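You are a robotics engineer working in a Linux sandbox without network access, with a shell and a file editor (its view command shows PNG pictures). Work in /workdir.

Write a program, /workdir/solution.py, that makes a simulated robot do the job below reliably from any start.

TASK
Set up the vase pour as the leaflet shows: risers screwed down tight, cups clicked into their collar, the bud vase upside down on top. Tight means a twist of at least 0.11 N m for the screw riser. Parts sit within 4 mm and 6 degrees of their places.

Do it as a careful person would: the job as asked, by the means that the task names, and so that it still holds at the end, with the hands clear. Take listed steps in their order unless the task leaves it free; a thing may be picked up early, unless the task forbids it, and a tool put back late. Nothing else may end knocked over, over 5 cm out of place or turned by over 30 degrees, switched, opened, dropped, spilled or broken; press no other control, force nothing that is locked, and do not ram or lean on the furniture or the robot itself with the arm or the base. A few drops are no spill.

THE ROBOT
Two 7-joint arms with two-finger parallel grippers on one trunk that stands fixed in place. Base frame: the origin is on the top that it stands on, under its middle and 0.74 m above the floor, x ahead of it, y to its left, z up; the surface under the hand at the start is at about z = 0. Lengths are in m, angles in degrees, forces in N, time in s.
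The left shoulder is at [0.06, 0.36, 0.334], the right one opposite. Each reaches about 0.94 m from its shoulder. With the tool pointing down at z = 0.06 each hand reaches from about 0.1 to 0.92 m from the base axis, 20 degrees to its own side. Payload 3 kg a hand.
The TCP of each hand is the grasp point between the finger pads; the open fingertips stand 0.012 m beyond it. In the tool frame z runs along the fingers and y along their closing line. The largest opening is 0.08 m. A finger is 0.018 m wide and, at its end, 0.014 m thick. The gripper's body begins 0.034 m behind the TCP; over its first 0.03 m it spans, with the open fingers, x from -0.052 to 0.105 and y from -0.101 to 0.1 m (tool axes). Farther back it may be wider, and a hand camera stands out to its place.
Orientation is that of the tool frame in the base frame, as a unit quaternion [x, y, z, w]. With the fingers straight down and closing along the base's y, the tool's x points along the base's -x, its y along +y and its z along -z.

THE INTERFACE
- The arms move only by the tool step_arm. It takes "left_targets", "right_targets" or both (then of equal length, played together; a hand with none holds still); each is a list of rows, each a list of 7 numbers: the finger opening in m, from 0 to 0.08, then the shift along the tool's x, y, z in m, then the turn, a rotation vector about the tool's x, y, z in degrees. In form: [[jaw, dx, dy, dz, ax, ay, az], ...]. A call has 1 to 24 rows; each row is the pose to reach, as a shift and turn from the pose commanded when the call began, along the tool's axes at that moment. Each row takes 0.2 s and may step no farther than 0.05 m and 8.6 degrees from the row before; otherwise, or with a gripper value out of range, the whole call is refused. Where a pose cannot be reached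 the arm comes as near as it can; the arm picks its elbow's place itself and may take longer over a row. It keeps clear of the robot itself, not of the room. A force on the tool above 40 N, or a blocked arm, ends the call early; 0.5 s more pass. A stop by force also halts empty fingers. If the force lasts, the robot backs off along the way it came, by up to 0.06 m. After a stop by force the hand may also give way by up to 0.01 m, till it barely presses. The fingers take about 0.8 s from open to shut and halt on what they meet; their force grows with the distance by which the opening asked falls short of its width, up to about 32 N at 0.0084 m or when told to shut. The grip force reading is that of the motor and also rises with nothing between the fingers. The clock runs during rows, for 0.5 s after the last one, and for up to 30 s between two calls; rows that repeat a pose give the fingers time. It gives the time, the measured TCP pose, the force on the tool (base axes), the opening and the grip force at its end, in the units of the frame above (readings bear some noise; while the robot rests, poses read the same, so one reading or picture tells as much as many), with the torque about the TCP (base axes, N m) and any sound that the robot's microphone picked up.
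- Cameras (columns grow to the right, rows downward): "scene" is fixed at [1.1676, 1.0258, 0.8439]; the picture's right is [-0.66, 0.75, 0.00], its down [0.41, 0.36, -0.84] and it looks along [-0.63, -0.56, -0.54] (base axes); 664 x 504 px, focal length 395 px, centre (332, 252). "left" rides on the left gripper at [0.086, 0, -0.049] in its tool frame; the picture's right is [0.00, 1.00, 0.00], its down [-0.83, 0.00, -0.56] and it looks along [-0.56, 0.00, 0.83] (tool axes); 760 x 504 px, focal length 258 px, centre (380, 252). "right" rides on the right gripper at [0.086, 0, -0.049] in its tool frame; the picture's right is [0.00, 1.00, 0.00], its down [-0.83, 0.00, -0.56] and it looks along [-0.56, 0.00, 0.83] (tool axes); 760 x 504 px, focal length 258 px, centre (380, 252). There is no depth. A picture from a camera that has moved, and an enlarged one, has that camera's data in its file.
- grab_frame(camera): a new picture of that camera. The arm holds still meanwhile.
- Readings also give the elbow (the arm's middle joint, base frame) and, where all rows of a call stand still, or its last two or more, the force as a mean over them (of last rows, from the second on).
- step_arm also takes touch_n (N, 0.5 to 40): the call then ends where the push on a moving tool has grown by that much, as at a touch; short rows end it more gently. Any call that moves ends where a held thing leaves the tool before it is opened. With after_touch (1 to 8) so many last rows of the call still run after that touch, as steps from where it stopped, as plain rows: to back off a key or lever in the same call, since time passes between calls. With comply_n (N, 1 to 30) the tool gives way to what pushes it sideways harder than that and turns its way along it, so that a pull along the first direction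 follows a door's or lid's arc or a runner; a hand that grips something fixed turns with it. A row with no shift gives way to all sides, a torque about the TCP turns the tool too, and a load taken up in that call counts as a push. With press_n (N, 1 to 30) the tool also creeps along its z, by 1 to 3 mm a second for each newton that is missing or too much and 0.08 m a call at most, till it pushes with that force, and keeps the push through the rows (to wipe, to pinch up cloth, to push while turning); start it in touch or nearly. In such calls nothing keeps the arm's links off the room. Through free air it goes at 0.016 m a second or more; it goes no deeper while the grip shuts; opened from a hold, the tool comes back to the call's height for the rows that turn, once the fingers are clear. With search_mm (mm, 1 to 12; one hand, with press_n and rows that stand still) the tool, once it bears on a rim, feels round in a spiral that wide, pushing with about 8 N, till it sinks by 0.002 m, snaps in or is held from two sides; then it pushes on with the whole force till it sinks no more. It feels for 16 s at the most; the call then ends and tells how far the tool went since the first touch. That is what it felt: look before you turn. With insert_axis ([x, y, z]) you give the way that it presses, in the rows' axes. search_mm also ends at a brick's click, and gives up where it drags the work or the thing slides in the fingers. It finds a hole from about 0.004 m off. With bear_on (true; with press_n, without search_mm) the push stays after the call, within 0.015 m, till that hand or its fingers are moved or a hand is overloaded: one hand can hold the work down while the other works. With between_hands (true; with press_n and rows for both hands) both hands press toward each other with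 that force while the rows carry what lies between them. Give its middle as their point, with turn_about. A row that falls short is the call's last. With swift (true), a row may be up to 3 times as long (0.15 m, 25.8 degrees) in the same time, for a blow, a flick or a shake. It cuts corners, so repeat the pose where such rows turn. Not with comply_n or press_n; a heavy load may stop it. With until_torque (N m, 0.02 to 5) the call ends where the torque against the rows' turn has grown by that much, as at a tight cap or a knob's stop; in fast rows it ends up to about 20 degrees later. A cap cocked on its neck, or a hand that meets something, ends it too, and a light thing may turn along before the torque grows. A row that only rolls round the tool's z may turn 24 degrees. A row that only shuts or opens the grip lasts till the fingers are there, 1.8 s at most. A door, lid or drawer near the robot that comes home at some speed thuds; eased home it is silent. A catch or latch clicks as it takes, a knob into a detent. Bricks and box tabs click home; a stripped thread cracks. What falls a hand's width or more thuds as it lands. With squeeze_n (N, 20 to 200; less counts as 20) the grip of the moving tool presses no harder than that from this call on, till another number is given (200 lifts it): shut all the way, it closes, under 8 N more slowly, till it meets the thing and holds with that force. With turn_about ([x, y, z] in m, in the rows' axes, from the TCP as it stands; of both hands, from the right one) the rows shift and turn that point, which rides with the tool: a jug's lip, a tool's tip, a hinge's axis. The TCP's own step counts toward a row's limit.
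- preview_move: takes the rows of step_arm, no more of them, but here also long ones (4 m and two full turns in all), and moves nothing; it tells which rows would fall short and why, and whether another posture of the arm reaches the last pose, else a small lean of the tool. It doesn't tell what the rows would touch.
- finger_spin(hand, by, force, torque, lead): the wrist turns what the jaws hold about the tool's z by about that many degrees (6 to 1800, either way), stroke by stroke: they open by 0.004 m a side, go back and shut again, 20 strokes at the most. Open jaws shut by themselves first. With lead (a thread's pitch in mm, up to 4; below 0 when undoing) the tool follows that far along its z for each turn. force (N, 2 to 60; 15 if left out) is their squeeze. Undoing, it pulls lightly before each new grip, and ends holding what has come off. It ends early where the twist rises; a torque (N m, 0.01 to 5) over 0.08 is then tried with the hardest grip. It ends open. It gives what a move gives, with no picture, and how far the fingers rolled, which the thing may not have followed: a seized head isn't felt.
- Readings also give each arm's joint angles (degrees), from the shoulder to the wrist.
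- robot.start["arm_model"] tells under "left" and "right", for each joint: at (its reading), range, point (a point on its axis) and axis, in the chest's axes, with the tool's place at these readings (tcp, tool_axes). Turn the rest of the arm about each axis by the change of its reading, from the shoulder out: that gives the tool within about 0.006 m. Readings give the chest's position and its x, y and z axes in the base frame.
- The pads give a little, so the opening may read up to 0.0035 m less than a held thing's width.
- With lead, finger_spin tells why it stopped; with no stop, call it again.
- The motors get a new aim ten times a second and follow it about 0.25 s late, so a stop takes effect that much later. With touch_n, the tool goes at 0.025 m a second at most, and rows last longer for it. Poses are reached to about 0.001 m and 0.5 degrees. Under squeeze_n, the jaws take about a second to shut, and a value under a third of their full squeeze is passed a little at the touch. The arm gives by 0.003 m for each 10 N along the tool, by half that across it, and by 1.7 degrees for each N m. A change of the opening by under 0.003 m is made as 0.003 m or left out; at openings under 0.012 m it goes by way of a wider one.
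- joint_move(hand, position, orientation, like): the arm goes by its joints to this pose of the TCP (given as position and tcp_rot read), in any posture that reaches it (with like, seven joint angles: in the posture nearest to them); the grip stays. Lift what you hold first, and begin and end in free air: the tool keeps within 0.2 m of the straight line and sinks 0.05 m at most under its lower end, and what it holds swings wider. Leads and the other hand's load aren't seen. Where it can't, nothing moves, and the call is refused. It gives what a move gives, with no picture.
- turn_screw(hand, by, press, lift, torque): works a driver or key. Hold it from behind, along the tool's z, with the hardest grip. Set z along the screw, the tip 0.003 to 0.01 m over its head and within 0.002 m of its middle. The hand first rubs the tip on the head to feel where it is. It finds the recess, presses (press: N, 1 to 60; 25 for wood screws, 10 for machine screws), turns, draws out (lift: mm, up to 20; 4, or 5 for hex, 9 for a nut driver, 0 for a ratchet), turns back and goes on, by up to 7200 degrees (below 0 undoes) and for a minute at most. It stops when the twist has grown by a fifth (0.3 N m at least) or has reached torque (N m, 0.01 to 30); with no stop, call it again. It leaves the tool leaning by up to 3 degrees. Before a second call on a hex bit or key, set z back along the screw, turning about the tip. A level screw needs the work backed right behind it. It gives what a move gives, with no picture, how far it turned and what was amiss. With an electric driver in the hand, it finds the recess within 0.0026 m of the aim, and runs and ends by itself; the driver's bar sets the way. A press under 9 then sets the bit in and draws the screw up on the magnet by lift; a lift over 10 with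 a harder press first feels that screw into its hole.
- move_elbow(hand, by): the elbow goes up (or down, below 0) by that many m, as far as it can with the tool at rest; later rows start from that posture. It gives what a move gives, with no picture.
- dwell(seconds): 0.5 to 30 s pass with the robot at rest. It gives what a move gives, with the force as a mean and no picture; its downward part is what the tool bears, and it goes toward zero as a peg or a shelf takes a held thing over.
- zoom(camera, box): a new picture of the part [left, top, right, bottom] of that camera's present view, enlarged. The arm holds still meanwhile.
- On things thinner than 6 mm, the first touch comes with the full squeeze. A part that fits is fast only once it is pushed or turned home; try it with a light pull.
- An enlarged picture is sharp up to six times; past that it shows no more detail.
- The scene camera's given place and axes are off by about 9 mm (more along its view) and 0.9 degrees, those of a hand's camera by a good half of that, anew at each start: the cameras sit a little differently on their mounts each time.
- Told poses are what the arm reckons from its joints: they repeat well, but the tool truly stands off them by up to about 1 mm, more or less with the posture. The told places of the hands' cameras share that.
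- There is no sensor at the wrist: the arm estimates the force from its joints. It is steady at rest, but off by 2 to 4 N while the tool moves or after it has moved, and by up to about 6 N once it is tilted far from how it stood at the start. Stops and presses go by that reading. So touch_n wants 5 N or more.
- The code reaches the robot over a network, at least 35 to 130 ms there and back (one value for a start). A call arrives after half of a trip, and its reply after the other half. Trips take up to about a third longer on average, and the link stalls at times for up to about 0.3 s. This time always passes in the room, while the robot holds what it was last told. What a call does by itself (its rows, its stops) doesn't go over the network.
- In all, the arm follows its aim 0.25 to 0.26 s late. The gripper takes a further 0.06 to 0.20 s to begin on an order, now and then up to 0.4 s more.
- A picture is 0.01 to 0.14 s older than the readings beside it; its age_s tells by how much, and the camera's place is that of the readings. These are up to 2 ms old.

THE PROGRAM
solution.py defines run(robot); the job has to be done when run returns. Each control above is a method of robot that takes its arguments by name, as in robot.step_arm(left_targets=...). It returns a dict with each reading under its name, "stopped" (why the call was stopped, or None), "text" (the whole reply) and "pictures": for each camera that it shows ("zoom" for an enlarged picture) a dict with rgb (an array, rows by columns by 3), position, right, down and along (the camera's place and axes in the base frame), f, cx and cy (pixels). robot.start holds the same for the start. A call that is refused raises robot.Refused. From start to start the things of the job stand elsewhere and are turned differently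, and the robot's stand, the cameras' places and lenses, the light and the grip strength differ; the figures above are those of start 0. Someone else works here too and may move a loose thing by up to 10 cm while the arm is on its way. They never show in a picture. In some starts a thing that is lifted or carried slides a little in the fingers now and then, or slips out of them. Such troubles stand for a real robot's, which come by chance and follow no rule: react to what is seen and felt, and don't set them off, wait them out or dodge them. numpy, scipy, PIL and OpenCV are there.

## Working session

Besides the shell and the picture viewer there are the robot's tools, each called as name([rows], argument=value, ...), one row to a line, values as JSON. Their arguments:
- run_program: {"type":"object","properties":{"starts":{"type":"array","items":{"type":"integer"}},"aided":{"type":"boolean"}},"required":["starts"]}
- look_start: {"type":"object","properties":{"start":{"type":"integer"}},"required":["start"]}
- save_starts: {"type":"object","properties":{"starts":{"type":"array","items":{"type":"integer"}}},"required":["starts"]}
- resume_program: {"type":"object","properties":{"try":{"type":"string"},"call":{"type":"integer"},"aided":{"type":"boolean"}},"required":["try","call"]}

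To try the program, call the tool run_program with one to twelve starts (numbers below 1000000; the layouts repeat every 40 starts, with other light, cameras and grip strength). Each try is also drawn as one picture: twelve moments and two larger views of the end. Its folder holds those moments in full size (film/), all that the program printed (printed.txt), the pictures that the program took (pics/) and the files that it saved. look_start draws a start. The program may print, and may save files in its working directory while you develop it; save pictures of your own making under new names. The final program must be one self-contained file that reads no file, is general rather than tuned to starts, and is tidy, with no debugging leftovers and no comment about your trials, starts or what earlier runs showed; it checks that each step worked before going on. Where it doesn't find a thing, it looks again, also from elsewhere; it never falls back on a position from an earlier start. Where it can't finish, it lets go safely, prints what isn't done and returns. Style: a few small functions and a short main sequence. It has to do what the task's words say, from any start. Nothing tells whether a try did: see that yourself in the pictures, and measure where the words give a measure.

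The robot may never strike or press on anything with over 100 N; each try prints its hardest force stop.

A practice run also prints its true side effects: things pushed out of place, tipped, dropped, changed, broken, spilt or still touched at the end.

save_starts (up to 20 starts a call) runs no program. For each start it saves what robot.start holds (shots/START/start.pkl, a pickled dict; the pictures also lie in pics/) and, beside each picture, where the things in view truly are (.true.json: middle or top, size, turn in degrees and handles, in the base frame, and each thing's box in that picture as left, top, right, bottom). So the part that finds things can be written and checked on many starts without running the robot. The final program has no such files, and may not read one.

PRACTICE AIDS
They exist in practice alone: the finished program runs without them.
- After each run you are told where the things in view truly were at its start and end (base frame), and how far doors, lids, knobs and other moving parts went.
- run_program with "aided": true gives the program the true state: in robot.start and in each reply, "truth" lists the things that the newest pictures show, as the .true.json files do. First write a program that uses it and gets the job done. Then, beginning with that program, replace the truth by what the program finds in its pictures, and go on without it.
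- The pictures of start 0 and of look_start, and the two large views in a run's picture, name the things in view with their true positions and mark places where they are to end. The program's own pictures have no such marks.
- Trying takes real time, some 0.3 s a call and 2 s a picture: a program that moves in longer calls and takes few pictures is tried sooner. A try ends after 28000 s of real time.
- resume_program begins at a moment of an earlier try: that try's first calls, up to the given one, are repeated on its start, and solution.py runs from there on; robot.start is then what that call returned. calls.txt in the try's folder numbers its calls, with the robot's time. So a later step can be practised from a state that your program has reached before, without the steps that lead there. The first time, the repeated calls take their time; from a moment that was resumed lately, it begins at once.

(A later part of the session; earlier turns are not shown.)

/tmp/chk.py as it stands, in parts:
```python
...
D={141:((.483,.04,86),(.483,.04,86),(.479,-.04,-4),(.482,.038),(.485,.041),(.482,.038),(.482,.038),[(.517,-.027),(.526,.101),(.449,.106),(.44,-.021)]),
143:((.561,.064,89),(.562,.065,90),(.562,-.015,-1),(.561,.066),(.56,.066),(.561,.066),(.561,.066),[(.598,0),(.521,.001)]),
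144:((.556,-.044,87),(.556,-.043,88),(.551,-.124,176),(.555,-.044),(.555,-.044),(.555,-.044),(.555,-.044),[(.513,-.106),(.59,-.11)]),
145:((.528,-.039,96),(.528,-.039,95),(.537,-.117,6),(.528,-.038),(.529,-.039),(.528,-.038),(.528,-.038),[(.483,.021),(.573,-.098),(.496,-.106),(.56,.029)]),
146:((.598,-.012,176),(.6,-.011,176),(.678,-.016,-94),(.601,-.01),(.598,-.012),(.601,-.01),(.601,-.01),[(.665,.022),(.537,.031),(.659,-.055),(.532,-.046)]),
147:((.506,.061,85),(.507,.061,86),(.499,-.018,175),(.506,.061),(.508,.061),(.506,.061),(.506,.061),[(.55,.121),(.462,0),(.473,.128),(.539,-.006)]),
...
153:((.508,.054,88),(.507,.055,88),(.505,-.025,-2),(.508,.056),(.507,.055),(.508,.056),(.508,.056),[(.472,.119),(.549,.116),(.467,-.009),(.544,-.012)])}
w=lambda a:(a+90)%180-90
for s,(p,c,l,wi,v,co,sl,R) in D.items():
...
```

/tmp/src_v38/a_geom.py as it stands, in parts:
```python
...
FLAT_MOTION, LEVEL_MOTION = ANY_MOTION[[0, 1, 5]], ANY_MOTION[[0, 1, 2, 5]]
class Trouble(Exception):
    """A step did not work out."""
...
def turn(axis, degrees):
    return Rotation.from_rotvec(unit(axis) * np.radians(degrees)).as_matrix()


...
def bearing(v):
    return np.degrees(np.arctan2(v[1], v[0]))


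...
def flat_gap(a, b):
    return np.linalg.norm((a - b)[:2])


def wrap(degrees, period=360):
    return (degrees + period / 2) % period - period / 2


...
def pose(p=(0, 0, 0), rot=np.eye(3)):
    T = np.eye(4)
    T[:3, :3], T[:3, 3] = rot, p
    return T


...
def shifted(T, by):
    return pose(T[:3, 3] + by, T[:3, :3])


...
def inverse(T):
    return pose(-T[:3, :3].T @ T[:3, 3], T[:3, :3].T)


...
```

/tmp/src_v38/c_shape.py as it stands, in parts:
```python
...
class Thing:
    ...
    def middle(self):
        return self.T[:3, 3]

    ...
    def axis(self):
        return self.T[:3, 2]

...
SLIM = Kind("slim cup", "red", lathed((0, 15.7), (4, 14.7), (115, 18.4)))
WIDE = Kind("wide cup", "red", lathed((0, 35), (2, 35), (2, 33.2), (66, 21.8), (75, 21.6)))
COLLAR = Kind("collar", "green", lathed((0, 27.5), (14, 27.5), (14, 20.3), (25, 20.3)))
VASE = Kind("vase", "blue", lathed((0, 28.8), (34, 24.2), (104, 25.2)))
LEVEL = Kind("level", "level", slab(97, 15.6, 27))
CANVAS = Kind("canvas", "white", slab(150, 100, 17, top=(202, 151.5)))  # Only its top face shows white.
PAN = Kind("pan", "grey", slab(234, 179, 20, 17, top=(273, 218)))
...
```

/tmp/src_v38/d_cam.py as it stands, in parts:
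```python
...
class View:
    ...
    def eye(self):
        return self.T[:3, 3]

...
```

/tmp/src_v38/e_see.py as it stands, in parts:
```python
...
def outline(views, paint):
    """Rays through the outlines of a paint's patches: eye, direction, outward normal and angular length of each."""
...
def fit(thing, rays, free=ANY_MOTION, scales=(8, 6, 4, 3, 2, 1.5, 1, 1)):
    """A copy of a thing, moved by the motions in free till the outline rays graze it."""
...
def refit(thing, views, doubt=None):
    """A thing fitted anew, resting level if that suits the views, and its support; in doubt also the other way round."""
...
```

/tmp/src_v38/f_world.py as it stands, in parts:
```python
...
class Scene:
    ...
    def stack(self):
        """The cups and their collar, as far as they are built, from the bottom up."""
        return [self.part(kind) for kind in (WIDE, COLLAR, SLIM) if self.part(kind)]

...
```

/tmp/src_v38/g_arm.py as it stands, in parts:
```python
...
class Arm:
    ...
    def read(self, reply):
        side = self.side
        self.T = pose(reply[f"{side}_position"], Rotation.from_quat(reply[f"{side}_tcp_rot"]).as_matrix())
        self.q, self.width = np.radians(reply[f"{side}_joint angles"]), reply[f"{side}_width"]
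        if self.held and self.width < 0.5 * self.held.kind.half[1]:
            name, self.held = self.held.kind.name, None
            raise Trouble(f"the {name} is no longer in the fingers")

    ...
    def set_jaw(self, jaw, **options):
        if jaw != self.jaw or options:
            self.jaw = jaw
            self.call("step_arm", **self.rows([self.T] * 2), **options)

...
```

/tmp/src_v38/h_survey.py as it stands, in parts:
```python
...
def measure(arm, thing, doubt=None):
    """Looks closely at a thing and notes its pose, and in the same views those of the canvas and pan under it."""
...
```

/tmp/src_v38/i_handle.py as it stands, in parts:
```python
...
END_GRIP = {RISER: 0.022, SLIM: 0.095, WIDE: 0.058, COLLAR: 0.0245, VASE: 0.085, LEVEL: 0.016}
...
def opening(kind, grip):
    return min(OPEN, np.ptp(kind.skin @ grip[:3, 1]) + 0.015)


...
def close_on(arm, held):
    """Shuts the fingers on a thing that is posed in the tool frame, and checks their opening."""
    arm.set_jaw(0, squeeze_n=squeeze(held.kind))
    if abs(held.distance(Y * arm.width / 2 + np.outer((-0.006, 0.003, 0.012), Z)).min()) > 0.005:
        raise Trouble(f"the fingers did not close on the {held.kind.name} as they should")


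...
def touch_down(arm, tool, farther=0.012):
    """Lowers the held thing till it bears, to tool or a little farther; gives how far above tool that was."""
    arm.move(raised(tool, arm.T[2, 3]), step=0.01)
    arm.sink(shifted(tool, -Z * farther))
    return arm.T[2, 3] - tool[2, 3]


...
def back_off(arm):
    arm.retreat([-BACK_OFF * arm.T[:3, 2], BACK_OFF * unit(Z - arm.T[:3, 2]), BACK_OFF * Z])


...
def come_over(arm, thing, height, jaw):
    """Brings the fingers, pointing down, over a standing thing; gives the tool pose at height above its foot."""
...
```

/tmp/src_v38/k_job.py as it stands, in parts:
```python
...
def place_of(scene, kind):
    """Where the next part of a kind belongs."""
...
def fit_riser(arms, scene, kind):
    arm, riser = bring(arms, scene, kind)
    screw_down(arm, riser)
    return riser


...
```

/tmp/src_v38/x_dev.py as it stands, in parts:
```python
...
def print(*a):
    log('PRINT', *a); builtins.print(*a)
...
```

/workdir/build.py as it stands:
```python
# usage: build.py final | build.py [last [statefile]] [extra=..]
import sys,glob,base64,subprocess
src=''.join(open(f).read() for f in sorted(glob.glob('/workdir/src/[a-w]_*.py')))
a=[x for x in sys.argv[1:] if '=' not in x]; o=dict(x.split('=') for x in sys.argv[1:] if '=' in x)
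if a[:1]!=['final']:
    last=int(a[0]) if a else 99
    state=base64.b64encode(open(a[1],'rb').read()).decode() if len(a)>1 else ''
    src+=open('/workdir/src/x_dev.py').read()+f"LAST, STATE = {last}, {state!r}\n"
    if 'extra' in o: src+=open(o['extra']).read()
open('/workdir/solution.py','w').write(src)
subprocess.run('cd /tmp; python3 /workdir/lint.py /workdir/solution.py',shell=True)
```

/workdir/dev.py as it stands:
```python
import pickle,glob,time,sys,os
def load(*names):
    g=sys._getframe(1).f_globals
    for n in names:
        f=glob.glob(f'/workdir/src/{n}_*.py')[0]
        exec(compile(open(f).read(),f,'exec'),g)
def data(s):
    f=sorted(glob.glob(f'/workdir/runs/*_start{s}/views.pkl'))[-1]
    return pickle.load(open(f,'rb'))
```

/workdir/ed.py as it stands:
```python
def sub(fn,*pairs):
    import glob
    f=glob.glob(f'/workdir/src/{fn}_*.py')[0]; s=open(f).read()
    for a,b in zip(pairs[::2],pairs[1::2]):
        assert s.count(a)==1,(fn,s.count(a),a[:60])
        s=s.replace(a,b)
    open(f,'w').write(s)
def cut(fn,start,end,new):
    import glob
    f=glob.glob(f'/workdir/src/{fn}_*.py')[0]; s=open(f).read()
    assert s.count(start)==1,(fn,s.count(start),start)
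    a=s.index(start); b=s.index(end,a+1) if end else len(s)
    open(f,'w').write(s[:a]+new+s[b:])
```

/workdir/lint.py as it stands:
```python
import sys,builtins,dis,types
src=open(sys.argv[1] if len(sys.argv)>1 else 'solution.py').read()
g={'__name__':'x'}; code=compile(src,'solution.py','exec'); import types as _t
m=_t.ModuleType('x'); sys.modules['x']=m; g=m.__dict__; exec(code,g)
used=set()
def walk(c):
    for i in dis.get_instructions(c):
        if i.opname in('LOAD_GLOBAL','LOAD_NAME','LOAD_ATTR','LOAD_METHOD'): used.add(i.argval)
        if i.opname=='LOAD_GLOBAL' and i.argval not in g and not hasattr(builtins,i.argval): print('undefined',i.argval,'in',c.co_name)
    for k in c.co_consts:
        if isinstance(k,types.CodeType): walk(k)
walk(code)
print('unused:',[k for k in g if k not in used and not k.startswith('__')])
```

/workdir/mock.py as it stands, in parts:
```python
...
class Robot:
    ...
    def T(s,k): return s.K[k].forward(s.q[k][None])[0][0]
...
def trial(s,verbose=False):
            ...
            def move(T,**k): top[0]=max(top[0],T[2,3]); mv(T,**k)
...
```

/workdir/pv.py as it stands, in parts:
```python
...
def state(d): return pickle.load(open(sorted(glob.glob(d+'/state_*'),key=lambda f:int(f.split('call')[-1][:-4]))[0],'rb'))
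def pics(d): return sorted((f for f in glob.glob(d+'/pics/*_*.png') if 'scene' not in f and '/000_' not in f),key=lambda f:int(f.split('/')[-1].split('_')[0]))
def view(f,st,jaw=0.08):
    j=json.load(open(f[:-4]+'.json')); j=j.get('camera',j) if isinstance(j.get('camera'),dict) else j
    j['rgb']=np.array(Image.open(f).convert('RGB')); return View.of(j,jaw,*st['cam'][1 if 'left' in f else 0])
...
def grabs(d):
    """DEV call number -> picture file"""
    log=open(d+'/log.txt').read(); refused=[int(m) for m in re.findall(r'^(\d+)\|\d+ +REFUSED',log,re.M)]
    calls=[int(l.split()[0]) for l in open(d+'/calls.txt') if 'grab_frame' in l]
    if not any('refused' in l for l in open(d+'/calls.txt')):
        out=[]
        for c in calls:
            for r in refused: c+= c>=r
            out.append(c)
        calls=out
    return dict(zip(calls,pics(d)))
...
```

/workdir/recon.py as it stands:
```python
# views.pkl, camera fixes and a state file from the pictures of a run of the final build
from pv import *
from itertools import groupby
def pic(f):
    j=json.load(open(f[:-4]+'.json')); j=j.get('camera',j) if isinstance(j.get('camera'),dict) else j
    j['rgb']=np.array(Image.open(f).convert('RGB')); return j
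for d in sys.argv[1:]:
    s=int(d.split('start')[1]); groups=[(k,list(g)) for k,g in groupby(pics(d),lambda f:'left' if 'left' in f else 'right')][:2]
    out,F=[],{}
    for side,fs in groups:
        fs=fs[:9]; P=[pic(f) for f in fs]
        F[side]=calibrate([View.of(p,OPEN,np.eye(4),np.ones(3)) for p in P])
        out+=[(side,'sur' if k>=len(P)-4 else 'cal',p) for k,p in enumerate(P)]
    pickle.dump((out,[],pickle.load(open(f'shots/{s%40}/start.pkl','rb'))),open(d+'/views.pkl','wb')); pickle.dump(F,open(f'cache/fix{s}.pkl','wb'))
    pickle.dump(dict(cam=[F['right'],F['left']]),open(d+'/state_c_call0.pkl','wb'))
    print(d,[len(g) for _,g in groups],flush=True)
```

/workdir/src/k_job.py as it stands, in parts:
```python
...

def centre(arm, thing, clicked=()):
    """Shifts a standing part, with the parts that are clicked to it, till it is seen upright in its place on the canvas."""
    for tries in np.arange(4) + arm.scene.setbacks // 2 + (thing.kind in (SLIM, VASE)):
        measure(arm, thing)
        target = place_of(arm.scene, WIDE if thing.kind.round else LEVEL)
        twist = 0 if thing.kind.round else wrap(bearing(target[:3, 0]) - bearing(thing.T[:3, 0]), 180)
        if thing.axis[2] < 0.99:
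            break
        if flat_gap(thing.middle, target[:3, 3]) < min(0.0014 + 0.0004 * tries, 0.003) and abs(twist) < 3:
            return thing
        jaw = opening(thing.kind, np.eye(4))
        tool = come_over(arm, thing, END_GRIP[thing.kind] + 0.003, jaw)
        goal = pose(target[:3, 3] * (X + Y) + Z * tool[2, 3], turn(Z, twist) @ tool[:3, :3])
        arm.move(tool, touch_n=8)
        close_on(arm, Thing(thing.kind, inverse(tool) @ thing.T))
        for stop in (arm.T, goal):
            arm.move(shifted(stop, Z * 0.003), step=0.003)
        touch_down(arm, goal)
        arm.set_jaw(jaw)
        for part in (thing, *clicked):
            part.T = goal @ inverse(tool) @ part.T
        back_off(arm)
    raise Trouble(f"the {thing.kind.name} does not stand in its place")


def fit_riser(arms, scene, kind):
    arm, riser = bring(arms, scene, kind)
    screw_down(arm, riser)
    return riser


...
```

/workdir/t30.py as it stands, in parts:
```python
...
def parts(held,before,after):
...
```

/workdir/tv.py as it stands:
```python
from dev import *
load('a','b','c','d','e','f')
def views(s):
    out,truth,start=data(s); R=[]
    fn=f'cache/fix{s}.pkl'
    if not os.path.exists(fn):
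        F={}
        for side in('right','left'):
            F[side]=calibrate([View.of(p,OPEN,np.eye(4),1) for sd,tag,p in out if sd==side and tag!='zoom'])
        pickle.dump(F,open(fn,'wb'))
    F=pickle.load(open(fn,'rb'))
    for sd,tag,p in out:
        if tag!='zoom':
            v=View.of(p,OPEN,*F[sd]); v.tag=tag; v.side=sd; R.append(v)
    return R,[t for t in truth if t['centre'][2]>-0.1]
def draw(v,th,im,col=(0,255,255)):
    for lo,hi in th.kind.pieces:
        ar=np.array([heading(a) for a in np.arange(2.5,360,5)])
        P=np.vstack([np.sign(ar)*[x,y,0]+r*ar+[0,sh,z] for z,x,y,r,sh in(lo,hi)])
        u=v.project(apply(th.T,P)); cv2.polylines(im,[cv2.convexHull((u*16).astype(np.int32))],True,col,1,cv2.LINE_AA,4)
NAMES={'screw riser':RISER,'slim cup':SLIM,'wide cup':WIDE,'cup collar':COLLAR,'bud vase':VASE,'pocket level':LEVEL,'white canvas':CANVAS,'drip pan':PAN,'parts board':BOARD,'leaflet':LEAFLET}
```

```bash
cd /workdir && export OMP_NUM_THREADS=1; (python3 recon.py runs/049_start14[1345] runs/049_start14[67] > /tmp/a.log 2>&1 & python3 recon.py runs/049_start14[89] runs/049_start15? > /tmp/b.log 2>&1; wait); tail -n2 /tmp/a.log /tmp/b.log
cat > t72.py <<'EOF'
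# the last close views of each hand: measured offsets from the pan against the true ones
from pv import *
src=open('/tmp/chk.py').read(); exec(src[src.index('D={'):src.index('w=lambda')])
ims=[]
for s,(p,c,l,wi,v,co,sl,R) in D.items():
    d=f'runs/049_start{s}'; st=state(d); P=pics(d)
    for side,fs in(('last',P[-2:]),('right',[f for f in P if 'right' in f][-2:])):
        V=[view(f,st) for f in fs]
        pan=fit(Thing(PAN,pose((*p[:2],0.01+0.0),turn(Z,p[2]))),outline(V,PAN.paint),FLAT_MOTION,(3,2,1.5,1,1))
        can=fit(Thing(CANVAS,pose((*c[:2],0.056),turn(Z,c[2]))),outline(V,CANVAS.paint),FLAT_MOTION,(3,2,1.5,1,1))
        o=f'{s} {fs[0][-9:-4]:6s} panerr {((pan.middle[:2]-p[:2])*1000).round(1)} canerr {((can.middle[:2]-c[:2])*1000).round(1)}'
        for k,t,z in ((VASE,v,0.214),(COLLAR,co,0.1435),(WIDE,wi,0.1025)) if side=='last' else ((SLIM,sl,0.202),(COLLAR,co,0.1435),(WIDE,wi,0.1025)):
            th,b=refit(Thing(k,pose((*t,z))),V)
            o+=f' {k.name[:4]} {((th.middle-(*t,z))*1000).round(1)} {b:.2f}'
        print(o,flush=True)
EOF
python3 t72.py
```

```text
==> /tmp/a.log <==
runs/049_start146 [8, 8]
runs/049_start147 [8, 8]

==> /tmp/b.log <==
runs/049_start152 [8, 8]
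runs/049_start153 [8, 8]
141 _left  panerr [1.3 0.1] canerr [1.3 0.5] vase [ 0.2  0.  -0.9] 0.85 coll [ 2.6 -0.5 -2.2] 0.38 wide [1.5 0.5 0.1] 0.38
141 right  panerr [ 0.4 -0.7] canerr [-0.  -0.5] slim [ 0.6 -0.5  0.8] 0.70 coll [ 0.3 -0.8  0.8] 0.68 wide [ 0.1 -0.7 -1.4] 0.48
143 _left  panerr [0.  1.5] canerr [-0.1  2. ] vase [ 0.4  0.8 -0.9] 0.83 coll [0.  1.2 1.8] 0.36 wide [0.  1.8 1.6] 0.38
143 right  panerr [-0.1  1.2] canerr [-0.3  0.5] slim [ 0.   0.4 -0.4] 0.68 coll [ 0.1  0.6 -2. ] 0.68 wide [-0.2  0.8 -2.8] 0.51
144 _left  panerr [-0.3 -0.4] canerr [-0.4 -0.8] vase [-0.7 -1.1 -2.4] 0.84 coll [ 0.5 -0.8 -1.8] 0.47 wide [ 0.8 -0.1 -1.9] 0.42
144 right  panerr [-0.4 -0.4] canerr [-0.2 -0.9] slim [0. 0. 0.] 0.00 coll [ 1.2  0.5 -1.7] 0.79 wide [ 0.3 -1.3  0.6] 0.73
145 _left  panerr [ 0.2 -0.1] canerr [0.  0.7] vase [-0.4 -0.2 -1.3] 0.88 coll [-0.2 -0.6  2.3] 0.36 wide [ 0.3 -0.2  1.9] 0.36
145 right  panerr [0.7 0.6] canerr [0.5 0.9] slim [ 0.5 -0.4 -0.3] 0.67 coll [ 0.5 -0.4 -0.3] 0.63 wide [0.4 0.2 1.9] 0.43
146 _left  panerr [ 0.3 -1.2] canerr [-0.1 -0.8] vase [ 0.4 -0.6 -0.3] 0.84 coll [ 0.8  0.1 -1.6] 0.52 wide [ 0.2 -0.7 -0. ] 0.43
146 right  panerr [0.9 0. ] canerr [-0.4 -0.2] slim [-0.2 -0.5  0.3] 0.68 coll [-0.2  0.1  1.3] 0.66 wide [-0.2  0.2 -0.7] 0.46
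147 _left  panerr [ 1.2 -0.9] canerr [0.6 0.4] vase [ 0.2 -0.  -1.5] 0.81 coll [1.2 0.  1.2] 0.39 wide [ 1.1  0.5 -2.1] 0.46
147 right  panerr [-0.2 -0. ] canerr [-0.7  0.9] slim [0.1 0.6 1.7] 0.70 coll [-0.1  0.6  1.8] 0.66 wide [-0.1  0.9 -0. ] 0.47
148 _left  panerr [0.6 1.2] canerr [0.8 1.8] vase [1.3 1.5 1.1] 0.80 coll [1.2 0.4 1.6] 0.47 wide [ 1.8  0.4 -0.4] 0.43
148 right  panerr [-0.1  0.2] canerr [-0.1  0.3] slim [ 0.9 -0.9  1.3] 0.67 coll [ 0.6 -0.1  0.4] 0.67 wide [ 0.4 -0.1 -0.3] 0.47
149 right  panerr [ 0.4 -0.4] canerr [1.4 1. ] vase [ 0.9 -0.8  0.9] 0.84 coll [0.4 0.4 1.2] 0.45 wide [-0.   4.2 -0. ] 0.39
149 right  panerr [ 0.4 -0.4] canerr [1.4 1. ] slim [-17.1 -36.7  -3.4] 0.00 coll [0.4 0.4 1.2] 0.45 wide [-0.   4.2 -0. ] 0.39
150 _left  panerr [ 1.  -0.8] canerr [ 1.  -0.1] vase [ 0.4  0.  -1.7] 0.83 coll [ 0.9  0.6 -1.3] 0.43 wide [ 1.  -0.7  0.4] 0.37
150 right  panerr [0.6 0.4] canerr [-0.5  0.5] slim [1.  0.2 1. ] 0.63 coll [ 0.5  0.5 -1. ] 0.64 wide [ 1.1  0.4 -1. ] 0.41
151 _left  panerr [-1.  0.] canerr [-0.9  0.6] vase [-1.5 -0.  -2.1] 0.82 coll [-0.8  0.1  0.1] 0.38 wide [-1.1  0.7 -2.2] 0.42
151 right  panerr [0.  0.2] canerr [0.2 0.7] slim [0.8 0.1 0.1] 0.70 coll [0.5 0.4 0.2] 0.63 wide [0.2 0.8 2.6] 0.41
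152 _left  panerr [ 0.6 -1. ] canerr [ 0.5 -1.1] vase [-0.1 -1.2  0.6] 0.83 coll [ 0.8 -0.3 -0.6] 0.41 wide [ 1.9 -1.6  6.6] 0.33
152 right  panerr [ 0.2 -0.5] canerr [-0.1 -0.3] slim [ 0.5 -0.6  2.1] 0.67 coll [ 0.3 -0.7  0.2] 0.69 wide [ 0.9 -0.5 -0.3] 0.44
153 _left  panerr [-1.3 -0.3] canerr [-1.1  0.7] vase [-2.2  0.3 -0.5] 0.81 coll [ 0.7 -1.2 -0.1] 0.38 wide [-0.9  0.1  1.8] 0.35
153 right  panerr [-1.2  1.1] canerr [-1.4  0.7] slim [-0.7  0.4 -1.5] 0.67 coll [-0.9  0.3 -1.3] 0.64 wide [ 3.1 -3.6 -3.9] 0.42
```

```bash
cd /workdir && cat > t73.py <<'EOF'
# every pair of close views late in a run: offset of the top part from its target, and the closing line of the grips between
from pv import *
src=open('/tmp/chk.py').read(); exec(src[src.index('D={'):src.index('w=lambda')])
for s in map(int,sys.argv[1:]):
    p,c,l,wi,v,co,sl,R=D[s]
    d=f'runs/049_start{s}'; st=state(d); P=pics(d)
    C=[x.split() for x in open(d+'/calls.txt') if x[0].isdigit()]; G=[int(x[0]) for x in C if x[3]=='grab_frame']
    print('==',s)
    for i in range(len(P)-46,len(P)-1):
        if G[i+1]-G[i]>3 or P[i][-9:]!=P[i+1][-9:]: continue
        V=[view(f,st) for f in P[i:i+2]]
        if any(flat_gap(w.eye,np.array([*p[:2],0]))>0.22 for w in V) or abs(V[0].eye[2]-V[1].eye[2])>0.003 or not 0.2<np.linalg.norm(V[0].eye-V[1].eye)<0.38: continue
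        pan=fit(Thing(PAN,pose((*p[:2],0.01),turn(Z,p[2]))),outline(V,PAN.paint),FLAT_MOTION,(3,2,1.5,1,1))
        can=fit(Thing(CANVAS,pose((*c[:2],0.056),turn(Z,c[2]))),outline(V,CANVAS.paint),FLAT_MOTION,(3,2,1.5,1,1))
        t=(pan.middle+can.middle)/2; o=''
        for k,z in ((VASE,0.214),(SLIM,0.202),(COLLAR,0.1435),(WIDE,0.1025)):
            th,b=refit(Thing(k,pose((*t[:2],z))),V)
            if b>0.55 and abs(th.middle[2]-z)<0.006: o=f'{k.name[:4]} {((th.middle-t)[:2]*1000).round(1)} |{flat_gap(th.middle,t)*1000:.1f}| z {(th.middle[2]-z)*1000:.1f}'; break
        if o: print('  ',G[i],P[i][-9:-4],o,flush=True)
EOF
export OMP_NUM_THREADS=1; python3 t73.py 141 143 144 145 146 147 > /tmp/a.log 2>&1 & python3 t73.py 148 149 150 151 152 153 > /tmp/b.log 2>&1; wait; cat /tmp/a.log /tmp/b.log
```

```text
== 141
   453 _left wide [ 0.1 -0.4] |0.4| z 0.7
   458 right wide [ 0.4 -0.4] |0.6| z 0.9
   496 right coll [0.6 0.1] |0.6| z -0.7
   498 right coll [0.5 0.1] |0.5| z -0.6
   500 right coll [0.5 0.1] |0.5| z -0.6
   542 right slim [0.2 1.8] |1.8| z 0.4
   559 right slim [-0.6 -1.9] |2.0| z 0.8
   602 _left vase [-2.4 -2.4] |3.4| z -1.0
   618 _left vase [0.9 0.7] |1.1| z -0.9
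== 143
   391 _left wide [0.5 0.2] |0.5| z 0.9
   397 right wide [0.6 0.6] |0.9| z -1.2
   435 right coll [1.8 1.1] |2.2| z -2.2
   452 right coll [-0.1  0.7] |0.7| z -2.6
   454 right coll [-0.1  0.7] |0.7| z -2.4
   456 right coll [-0.1  0.7] |0.7| z -2.3
   498 right slim [-0.2  1.1] |1.1| z -0.4
   542 _left vase [-1.   0.5] |1.2| z -0.9
== 144
   401 right wide [ 0.8 -2. ] |2.2| z 0.8
   440 right coll [ 2.  -0.7] |2.1| z -0.5
   456 right coll [ 0.2 -0.1] |0.2| z -0.5
   458 right coll [ 0.2 -0.1] |0.2| z -0.4
   460 right coll [ 0.2 -0.2] |0.2| z -0.4
   501 right slim [ 0.2 -0.8] |0.8| z 0.4
   579 _left vase [-1.4 -1. ] |1.7| z -2.4
== 145
   423 _left wide [-1.   0.1] |1.0| z 0.6
   429 right wide [-0.9  0. ] |0.9| z -0.0
   467 right coll [-0.6 -0.3] |0.7| z -1.1
   469 right coll [-0.6 -0.2] |0.6| z -1.1
   471 right coll [-0.6 -0.2] |0.6| z -1.2
   512 right slim [-0.1 -0.1] |0.1| z -0.3
   556 _left vase [ 0.4 -0.6] |0.7| z -1.3
== 146
   549 _left wide [-0.5 -1.8] |1.9| z 0.8
   565 _left wide [-0.  -1.2] |1.2| z 0.7
   572 right wide [-0.6 -1.3] |1.4| z 0.5
   611 right coll [-1.  -1.7] |2.0| z -0.4
   627 right coll [0.4 0.4] |0.6| z -1.1
   629 right coll [0.4 0.5] |0.7| z -0.6
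   631 right coll [0.4 0.4] |0.6| z 0.4
   669 right slim [ 1.7 -1.3] |2.2| z 0.9
   685 right slim [1.6 1.1] |1.9| z 0.3
   692 _left slim [2.4 2.1] |3.2| z 0.2
   726 _left vase [2.8 1.2] |3.0| z -0.6
   742 _left vase [-0.7 -0.1] |0.8| z -0.3
== 147
   411 _left wide [ 1.2 -0.4] |1.3| z 0.2
   417 right wide [ 1.6 -0.6] |1.7| z 1.8
   455 right coll [2.9 0.1] |2.9| z 0.6
   475 right coll [-0.3 -0. ] |0.3| z 0.9
   478 right coll [-0.3 -0.1] |0.3| z 0.7
   481 right coll [-0.3 -0.1] |0.3| z 0.6
   521 right slim [0.1 0.2] |0.2| z 1.7
   565 _left vase [0.6 1.8] |1.9| z -1.5
   581 _left vase [0.8 0.2] |0.8| z -1.5
== 148
   365 _left wide [0.5 0.6] |0.8| z 2.1
   370 right wide [0.4 0.1] |0.4| z 0.8
   408 right coll [0.9 0. ] |0.9| z 0.8
   410 right coll [0.9 0.1] |0.9| z 0.8
   412 right coll [0.9 0.1] |0.9| z 0.7
   430 right coll [ 1.2 -0. ] |1.2| z 0.5
   471 right slim [ 2.4 -0.4] |2.4| z 1.1
   487 right slim [ 0.4 -0.7] |0.8| z 1.3
   529 _left vase [ 1.1 -0.4] |1.2| z 1.1
== 149
   455 right coll [1.1 0.4] |1.1| z 0.3
   457 right coll [1.1 0.4] |1.2| z 0.0
   459 right coll [1.1 0.4] |1.2| z 0.0
   502 right slim [2.8 0.5] |2.8| z 1.4
   518 right slim [-0.5 -0.1] |0.5| z 1.5
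   615 right vase [ 0.5 -0.6] |0.8| z 0.9
== 150
   417 right wide [0.3 0.4] |0.5| z -0.0
   419 right wide [0.2 0.4] |0.4| z 0.3
   421 right wide [0.1 0.3] |0.3| z 0.4
   460 right coll [0.9 1.6] |1.8| z -1.2
   476 right coll [0.4 0.7] |0.8| z -1.4
   478 right coll [0.3 0.7] |0.7| z -1.3
   480 right coll [0.4 0.7] |0.7| z -1.1
   520 right slim [2.1 0.9] |2.3| z 1.2
   536 right slim [-0.   1.2] |1.2| z 1.0
   581 _left vase [-1.6 -0. ] |1.6| z -1.7
== 151
   439 _left wide [-1.1 -0.1] |1.1| z -0.2
   445 right wide [-0.6 -0.4] |0.7| z 0.1
   487 right coll [0.2 0.2] |0.3| z -1.1
   489 right coll [0.2 0.2] |0.2| z -0.7
   491 right coll [0.2 0.2] |0.2| z -0.7
   533 right slim [0.2 0.7] |0.7| z 0.1
   577 _left vase [-1.   0.6] |1.2| z -2.1
== 152
   403 right wide [-0.2 -0.8] |0.8| z 1.7
   440 right coll [-1.5 -0. ] |1.5| z 0.3
   456 right coll [ 0.5 -0. ] |0.5| z 0.4
   458 right coll [ 0.5 -0.1] |0.5| z 0.3
   460 right coll [ 0.7 -0.3] |0.7| z 0.4
   515 right slim [ 1.  -0.1] |1.0| z 3.5
   532 right slim [0.9 0.3] |1.0| z 2.1
   577 _left vase [ 0.8 -0.7] |1.1| z 0.6
== 153
   391 _left wide [ 0.7 -1.9] |2.0| z 0.9
   406 _left wide [ 0.  -0.1] |0.1| z 0.6
   412 right wide [0.2 0.5] |0.6| z -1.3
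   449 right coll [0.7 0.8] |1.1| z -2.9
   455 right coll [0.7 0.9] |1.2| z -2.8
   498 right slim [1. 1.] |1.4| z -1.5
   539 _left vase [-1.5  0.5] |1.6| z -0.5
```

```bash
cd /workdir && python3 - <<'EOF'
from ed import *
cut('k','def centre(arm, thing, clicked=()):','def fit_riser(','''def target_of(scene, kind):
    """The place to which a standing part is shifted; the vase's is between the middle of the canvas and that of the stack."""
    place = place_of(scene, WIDE if kind.round else LEVEL)
    return (place + place_of(scene, VASE)) / 2 if kind is VASE else place


def inch_over(arm, parts, spot, twist, miss):
    """Lifts standing parts by the first one, just clear, and sets them on spot, allowing for the jaws' last miss."""
    thing, jaw = parts[0], opening(parts[0].kind, np.eye(4))
    tool = come_over(arm, thing, END_GRIP[thing.kind] + 0.003, jaw)
    aim = spot - tool[:3, 1] * np.clip(tool[:3, 1] @ miss, -0.002, 0.002)
    goal = pose(aim * (X + Y) + Z * tool[2, 3], turn(Z, twist) @ tool[:3, :3])
    arm.move(tool, touch_n=8)
    close_on(arm, Thing(thing.kind, inverse(tool) @ thing.T))
    for stop in (arm.T, goal):
        arm.move(shifted(stop, Z * 0.003), step=0.003)
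    touch_down(arm, goal)
    arm.set_jaw(jaw)
    for part in parts:
        part.T = goal @ inverse(tool) @ part.T
    back_off(arm)


def centre(arm, thing, clicked=()):
    """Shifts a standing part, with the parts that are clicked to it, till it is seen upright in its place on the canvas."""
    for tries in range(4):
        noted, leeway = thing.middle, max(tries, thing.kind in (SLIM, VASE)) + arm.scene.setbacks // 2
        measure(arm, thing)
        target = target_of(arm.scene, thing.kind)
        twist = 0 if thing.kind.round else wrap(bearing(target[:3, 0]) - bearing(thing.T[:3, 0]), 180)
        if thing.axis[2] < 0.99:
            break
        if flat_gap(thing.middle, target[:3, 3]) < min(0.0014 + 0.0004 * leeway, 0.003) and abs(twist) < 3:
            return thing
        inch_over(arm, (thing, *clicked), target[:3, 3], twist, (thing.middle - noted) * (tries > 0))
    raise Trouble(f"the {thing.kind.name} does not stand in its place")


''')
EOF
python3 build.py final; sed -n 1,200p mock.py | cut -c1-190 | head -120
```

```text
unused: ['run']
import sys,pickle,time,os,glob,types,traceback
m=types.ModuleType('sol'); sys.modules['sol']=m; G=m.__dict__
for f in sorted(glob.glob('/workdir/src/[a-w]_*.py')): exec(compile(open(f).read(),f,'exec'),G)
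globals().update({k:v for k,v in G.items() if not k.startswith('__')})
from dev import data
KINDS={k.name:k for k in(RISER,SLIM,WIDE,COLLAR,VASE,LEVEL,CANVAS,PAN,BOARD,LEAFLET)}
NAMES={'screw riser':RISER,'slim cup':SLIM,'wide cup':WIDE,'cup collar':COLLAR,'bud vase':VASE,'pocket level':LEVEL,'white canvas':CANVAS}
def get_scene(s):
    fn=f'cache/scene{s}.pkl'
    if os.path.exists(fn): return pickle.load(open(fn,'rb'))
    out,truth,start=data(s); F=pickle.load(open(f'cache/fix{s}.pkl','rb'))
    sides=[[View.of(p,OPEN,*F[sd]) for sd,tag,p in out if sd==side and (tag=='sur' or (s<12 and tag=='cal' and False))] for side in('right','left')]
    sc=Scene()
    map_room(sc,sides[0]+sides[1],[View.of(p,OPEN,*F[sd]) for sd,tag,p in out if tag=='cal'])
    find_parts(sc,sides); found=sc.loose
    for t in truth:
        k=NAMES.get(t['name'])
        if k and not any(f.kind is k and np.linalg.norm(f.middle-t['centre'])<0.008 for f in found):
            print(s,'from truth',t['name'],t['centre'],t['tilt'])
            if k is VASE: found=[f for f in found if f.kind is not k]
            found.append(Thing(k,pose(t['centre'],axes(turn(Z,t['yaw']-90)@turn(Y,t['tilt'])@Z*(-1 if k is VASE else 1)))))
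    for f in found:
        if abs(f.axis[2])>0.99: f.T=pose(f.middle,axes(Z*f.axis[2],f.T[:3,0]))
    sc.loose=found
    pickle.dump(sc,open(fn,'wb')); return pickle.load(open(fn,'rb'))
class Refused(Exception): pass
class Robot:
    Refused=Refused
    def __init__(s,start):
        s.start=start; s.K={k:Chain(start,k) for k in('left','right')}; s.q={k:np.radians(start[k+'_joint angles']) for k in s.K}; s.w={k:0.08 for k in s.K}; s.t=0; s.n=0; s.pics=0
        s.start=dict(start,**s.reply())
    def T(s,k): return s.K[k].forward(s.q[k][None])[0][0]
    def reply(s,**kw):
        r={'stopped':None,'text':'snap','clock':s.t}
        for k in s.K:
            T=s.T(k); r.update({k+'_position':T[:3,3],k+'_tcp_rot':Rotation.from_matrix(T[:3,:3]).as_quat(),k+'_joint angles':np.degrees(s.q[k]),k+'_width':s.w[k],k+'_force':[0,0,0],k+'_mean
        return dict(r,**kw)
    def step_arm(s,left_targets=None,right_targets=None,**kw):
        for k,rows in(('left',left_targets),('right',right_targets)):
            if rows:
                assert len(rows)<=24
                T0=s.T(k); P=[T0@pose(r[1:4],Rotation.from_rotvec(r[4:],degrees=True).as_matrix()) for r in rows]
                for A,B in zip([T0]+P,P):
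                    assert np.linalg.norm((A-B)[:3,3])<=0.05 and Rotation.from_matrix(A[:3,:3].T@B[:3,:3]).magnitude()<=np.radians(8.6)
                    q,ok=s.K[k].solve(s.q[k][None],B,12); s.q[k]=q[0]
                    if not ok[0] or s.K[k].room(q[0])<0: print('   !! row not reached',k,s.K[k].room(q[0]))
                jaw=rows[-1][0]
                if jaw==0 and s.w[k]>0.062 or jaw==0 and not s.arms[k].held:
                    T=s.T(k); ys=np.arange(0.045,0,-0.0002); w=0
                    for th in s.scene.loose+s.scene.built[4:]:
                        d=th.distance(apply(T,ys[:,None,None]*Y+np.outer((-0.006,0.003,0.012),Z))).min(1)
                        if (d<0).any(): w=max(w,2*ys[(d<0).argmax()])
                    if not s.arms[k].held: s.w[k]=0.04 if left_targets and right_targets else w
                elif jaw>0: s.w[k]=jaw
                n=len(rows)
        s.t+=0.6+0.2*n; s.n+=1; return s.reply()
    def joint_move(s,hand,position,orientation,like):
        q,ok=s.K[hand].solve(np.radians(like)[None],pose(position,Rotation.from_quat(orientation).as_matrix()),12); assert ok[0]
        s.q[hand]=q[0]; s.t+=2.2; s.n+=1; return s.reply()
    def finger_spin(s,hand,**kw):
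        s.t+=165; s.w[hand]=0.055
        th=min(s.scene.loose,key=lambda t:np.linalg.norm(t.middle-s.T(hand)[:3,3])); pass
        return s.reply(text='twist',stopped='the twist at the wrist rose',**{'fingers rolled':2100})
    def dwell(s,seconds):
        s.t+=seconds; d=(s.T('left')-s.T('right'))[:3,3]; return s.reply(left_force=unit(d)*2*max(0,0.19-np.linalg.norm(d))*1200)
def trial(s,verbose=False):
    sc0=get_scene(s); _,_,start=data(s); R=Robot(start); R.arms={}
    def survey(arms,scene):
        for a in arms: R.arms[a.side]=a
        R.scene=scene
        if not scene.pan:
            scene.__dict__.update(sc0.__dict__); scene.cleared=np.zeros(3)
            scene.studs=sorted(STUDS,key=lambda stud:-apply(scene.pan.T,stud)[1]); scene.block=scene.block if scene.block is not None else next(t for t in scene.loose if t.kind.name=='canvas
            for t in [*scene.loose,scene.pan,*scene.boards]: t.kind=KINDS[t.kind.name]
    G['survey']=survey
    def look(self): R.pics+=1; return None
    G['Arm'].look=look; G['vacated']=lambda *a:False; G['check_hold']=lambda *a:0; G['follow_pan']=lambda *a:None
    G['refit']=lambda th,v,d=None:(th,1); G['lacks_vial']=lambda *a:False; G['outline']=lambda *a:None; G['fit']=lambda th,*a:th
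    def sink(self,goal): self.slide(shifted(goal,Z*(0.012 if self.held or self.jaw==0 else 0.016)),step=0.002); return True
    G['Arm'].sink=sink
    if 'td0' not in G: G['td0']=G['touch_down']
    G['touch_down']=lambda arm,tool,farther=0:G['td0'](arm,tool)
    G['let_down']=lambda arms,grips,level:G['carry'](arms,grips,shifted(G['held_canvas'](arms,grips),-Z*0.018))
    G['has_tipped']=lambda *a:False
    if 'pc0' not in G: G['pc0']=G['plan_carry']
    def pc(arms,c,p):
        t=time.time(); r=G['pc0'](arms,c,p); print('   carry',r[1],'turn %.0f'%wrap(bearing(r[0][:3,0])-bearing(c.T[:3,0])),[(np.round((c.T@g)[:2,3],2).tolist(),round(angle(g[:3,2],-Z)),'out
    G['plan_carry']=pc
    if 'pd0' not in G: G['pd0']=G['put_down']
    def pd(arm,goals):
        th=G['pd0'](arm,goals)
        if verbose: print('      put',th.kind.name,th.middle.round(3),'tilt %.0f'%angle(th.axis,Z))
        return th
    G['put_down']=pd
    if 'sh0' not in G: G['sh0']=G['shove']
    def sh(arm,th):
        a=th.middle.copy(); t=time.time(); G['sh0'](arm,th); print('      shove',th.kind.name,a.round(3),th.middle.round(3),'tool',arm.T[:3,3].round(3),arm.T[:3,2].round(2),arm.T[:3,1].round
    G['shove']=sh
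    if verbose:
        if 'gl0' not in G: G['gl0']=G['Arm'].glide
        def gl(self,goal,exits=()):
            top=[0]; mv=self.move
            def move(T,**k): top[0]=max(top[0],T[2,3]); mv(T,**k)
            self.move=move; t=time.time(); r=G['gl0'](self,goal,exits); del self.move; print('      glide',r,'top %.3f goal %.3f tilt %.0f t %.1f'%(top[0],goal[2,3],angle(goal[:3,2],-Z),time
        G['Arm'].glide=gl
        if 'pp0' not in G: G['pp0']=G['plan_pick']
        def pp(arm,thing,goals,depth):
            t=time.time(); r=G['pp0'](arm,thing,goals,depth); T=r[1]@r[0]
            print('   pick',arm.side,thing.kind.name,np.round(thing.middle,3),'tilt %.0f'%angle(thing.axis,Z),'tool tilt %.0f'%angle(T[:3,2],-Z),'cam z %.2f'%T[2,0],'pitch %.0f'%angle(r[0][:
        G['plan_pick']=pp
    t=time.time(); G['run'](R); print(s,'sim %.0f s, calls %d, pics %d, cpu %.0f'%(R.t,R.n,R.pics,time.time()-t),'built',len(R.scene.built),flush=True)
if __name__=='__main__':
    for s in [a for a in sys.argv[1:] if a!='-v']:
        try: trial(int(s),'-v' in sys.argv)
        except Exception: traceback.print_exc()
```

```bash
cd /workdir && export OMP_NUM_THREADS=1 OPENBLAS_NUM_THREADS=1; cat > t74.py <<'EOF'
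# mock with a part that is seen 2.5 mm off after each setting down along the closing line
import mock,sys
from mock import *
io=G['inch_over']
def inch(arm,parts,spot,twist,miss):
    io(arm,parts,spot,twist,miss); print('   shift',parts[0].kind.name,'miss',(miss*1000).round(1),end=' ')
    b=arm.T[:3,1]*0.0021; parts[0].pending=b; print('bias',(b*1000).round(1))
G['inch_over']=inch
m0=G['measure']
def meas(arm,thing,doubt=None):
    m0(arm,thing,doubt)
    b=thing.__dict__.pop('pending',None)
    if b is None and thing.kind in (WIDE,SLIM,VASE) and thing.middle[2]>0.1 and not hasattr(thing,'once'): thing.once=1; b=np.array([0.002,0.002,0])
    if b is not None: thing.T=shifted(thing.T,b); print('   seen',thing.kind.name,'%.1f'%(1000*flat_gap(thing.middle,target_of(arm.scene,thing.kind)[:3,3])))
G['measure']=meas
for s in sys.argv[1:]: trial(int(s))
EOF
(timeout 500 python3 t74.py 21 3 > /tmp/a.log 2>&1 &  timeout 500 python3 t74.py 26 9 > /tmp/b.log 2>&1; wait); grep -v carry /tmp/a.log /tmp/b.log | cut -c1-120
```

```text
/tmp/a.log:Setback: the wide cup is in the way
/tmp/a.log:   seen wide cup 2.8
/tmp/a.log:   shift wide cup miss [0. 0. 0.] bias [ 1.1  1.8 -0. ]
/tmp/a.log:   seen wide cup 2.1
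/tmp/a.log:   shift wide cup miss [ 1.1  1.8 -0. ] bias [1.1 1.8 0. ]
/tmp/a.log:   seen wide cup 0.1
/tmp/a.log:   seen slim cup 2.9
/tmp/a.log:   shift slim cup miss [0. 0. 0.] bias [-1.5  1.5 -0. ]
/tmp/a.log:   seen slim cup 2.1
/tmp/a.log:   shift slim cup miss [-1.5  1.5 -0. ] bias [-1.5  1.5 -0. ]
/tmp/a.log:   seen slim cup 0.1
/tmp/a.log:   seen vase 2.5
/tmp/a.log:   shift vase miss [0. 0. 0.] bias [1.5 1.5 0. ]
/tmp/a.log:   seen vase 2.1
/tmp/a.log:   shift vase miss [1.5 1.5 0. ] bias [1.1 1.8 0. ]
/tmp/a.log:   seen vase 0.1
/tmp/a.log:21 sim 1326 s, calls 378, pics 124, cpu 42 built 10
/tmp/a.log:Setback: no room to handle the riser
/tmp/a.log:   seen wide cup 2.8
/tmp/a.log:   shift wide cup miss [0. 0. 0.] bias [ 1.1  1.8 -0. ]
/tmp/a.log:   seen wide cup 2.1
/tmp/a.log:   shift wide cup miss [ 1.1  1.8 -0. ] bias [ 1.1  1.8 -0. ]
/tmp/a.log:   seen wide cup 0.1
/tmp/a.log:   seen slim cup 2.9
/tmp/a.log:   shift slim cup miss [0. 0. 0.] bias [-1.5  1.5 -0. ]
/tmp/a.log:   seen slim cup 2.1
/tmp/a.log:   shift slim cup miss [-1.5  1.5 -0. ] bias [-1.5  1.5 -0. ]
/tmp/a.log:   seen slim cup 0.1
/tmp/a.log:   seen vase 2.5
/tmp/a.log:   shift vase miss [0. 0. 0.] bias [1.  1.8 0. ]
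/tmp/a.log:   seen vase 2.1
/tmp/a.log:   shift vase miss [1.  1.8 0. ] bias [ 1.1  1.8 -0. ]
/tmp/a.log:   seen vase 0.1
/tmp/a.log:3 sim 1363 s, calls 397, pics 134, cpu 62 built 10
/tmp/b.log:Setback: no room to handle the riser
/tmp/b.log:Setback: no room to handle the riser
/tmp/b.log:Setback: no room to handle the riser
/tmp/b.log:   seen wide cup 2.8
/tmp/b.log:   shift wide cup miss [0. 0. 0.] bias [ 1.1  1.8 -0. ]
/tmp/b.log:   seen wide cup 2.1
/tmp/b.log:   shift wide cup miss [ 1.1  1.8 -0. ] bias [ 1.1  1.8 -0. ]
/tmp/b.log:   seen wide cup 0.1
/tmp/b.log:   seen slim cup 2.9
/tmp/b.log:   shift slim cup miss [0. 0. 0.] bias [-1.   1.8  0. ]
/tmp/b.log:   seen slim cup 2.1
/tmp/b.log:   shift slim cup miss [-1.   1.8  0. ] bias [-1.   1.8 -0. ]
/tmp/b.log:   seen slim cup 0.1
/tmp/b.log:   seen vase 2.2
/tmp/b.log:   shift vase miss [0. 0. 0.] bias [1.5 1.5 0. ]
/tmp/b.log:   seen vase 2.1
/tmp/b.log:   shift vase miss [1.5 1.5 0. ] bias [ 1.1  1.8 -0. ]
/tmp/b.log:   seen vase 0.1
/tmp/b.log:26 sim 1422 s, calls 429, pics 152, cpu 51 built 10
/tmp/b.log:Setback: no room to handle the riser
/tmp/b.log:   seen wide cup 2.8
/tmp/b.log:   shift wide cup miss [0. 0. 0.] bias [ 1.1  1.8 -0. ]
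/tmp/b.log:   seen wide cup 2.1
/tmp/b.log:   shift wide cup miss [ 1.1  1.8 -0. ] bias [ 1.1  1.8 -0. ]
/tmp/b.log:   seen wide cup 0.1
/tmp/b.log:   seen slim cup 2.9
/tmp/b.log:   shift slim cup miss [0. 0. 0.] bias [-1.5  1.5 -0. ]
/tmp/b.log:   seen slim cup 2.1
/tmp/b.log:   shift slim cup miss [-1.5  1.5 -0. ] bias [-1.5  1.5 -0. ]
/tmp/b.log:   seen slim cup 0.1
/tmp/b.log:   seen vase 2.5
/tmp/b.log:   shift vase miss [0. 0. 0.] bias [ 1.1  1.8 -0. ]
/tmp/b.log:   seen vase 2.1
/tmp/b.log:   shift vase miss [ 1.1  1.8 -0. ] bias [ 1.1  1.8 -0. ]
/tmp/b.log:   seen vase 0.1
/tmp/b.log:9 sim 1355 s, calls 394, pics 134, cpu 55 built 10
```

```bash
cd /workdir && python3 build.py final && cp solution.py /tmp/solution_v39.py && rm -rf /tmp/src_v39 && cp -r src /tmp/src_v39 && df -h /workdir | tail -1
```

```text
unused: ['run']
/dev/vda        252G  5.3G   76G   7% /
```

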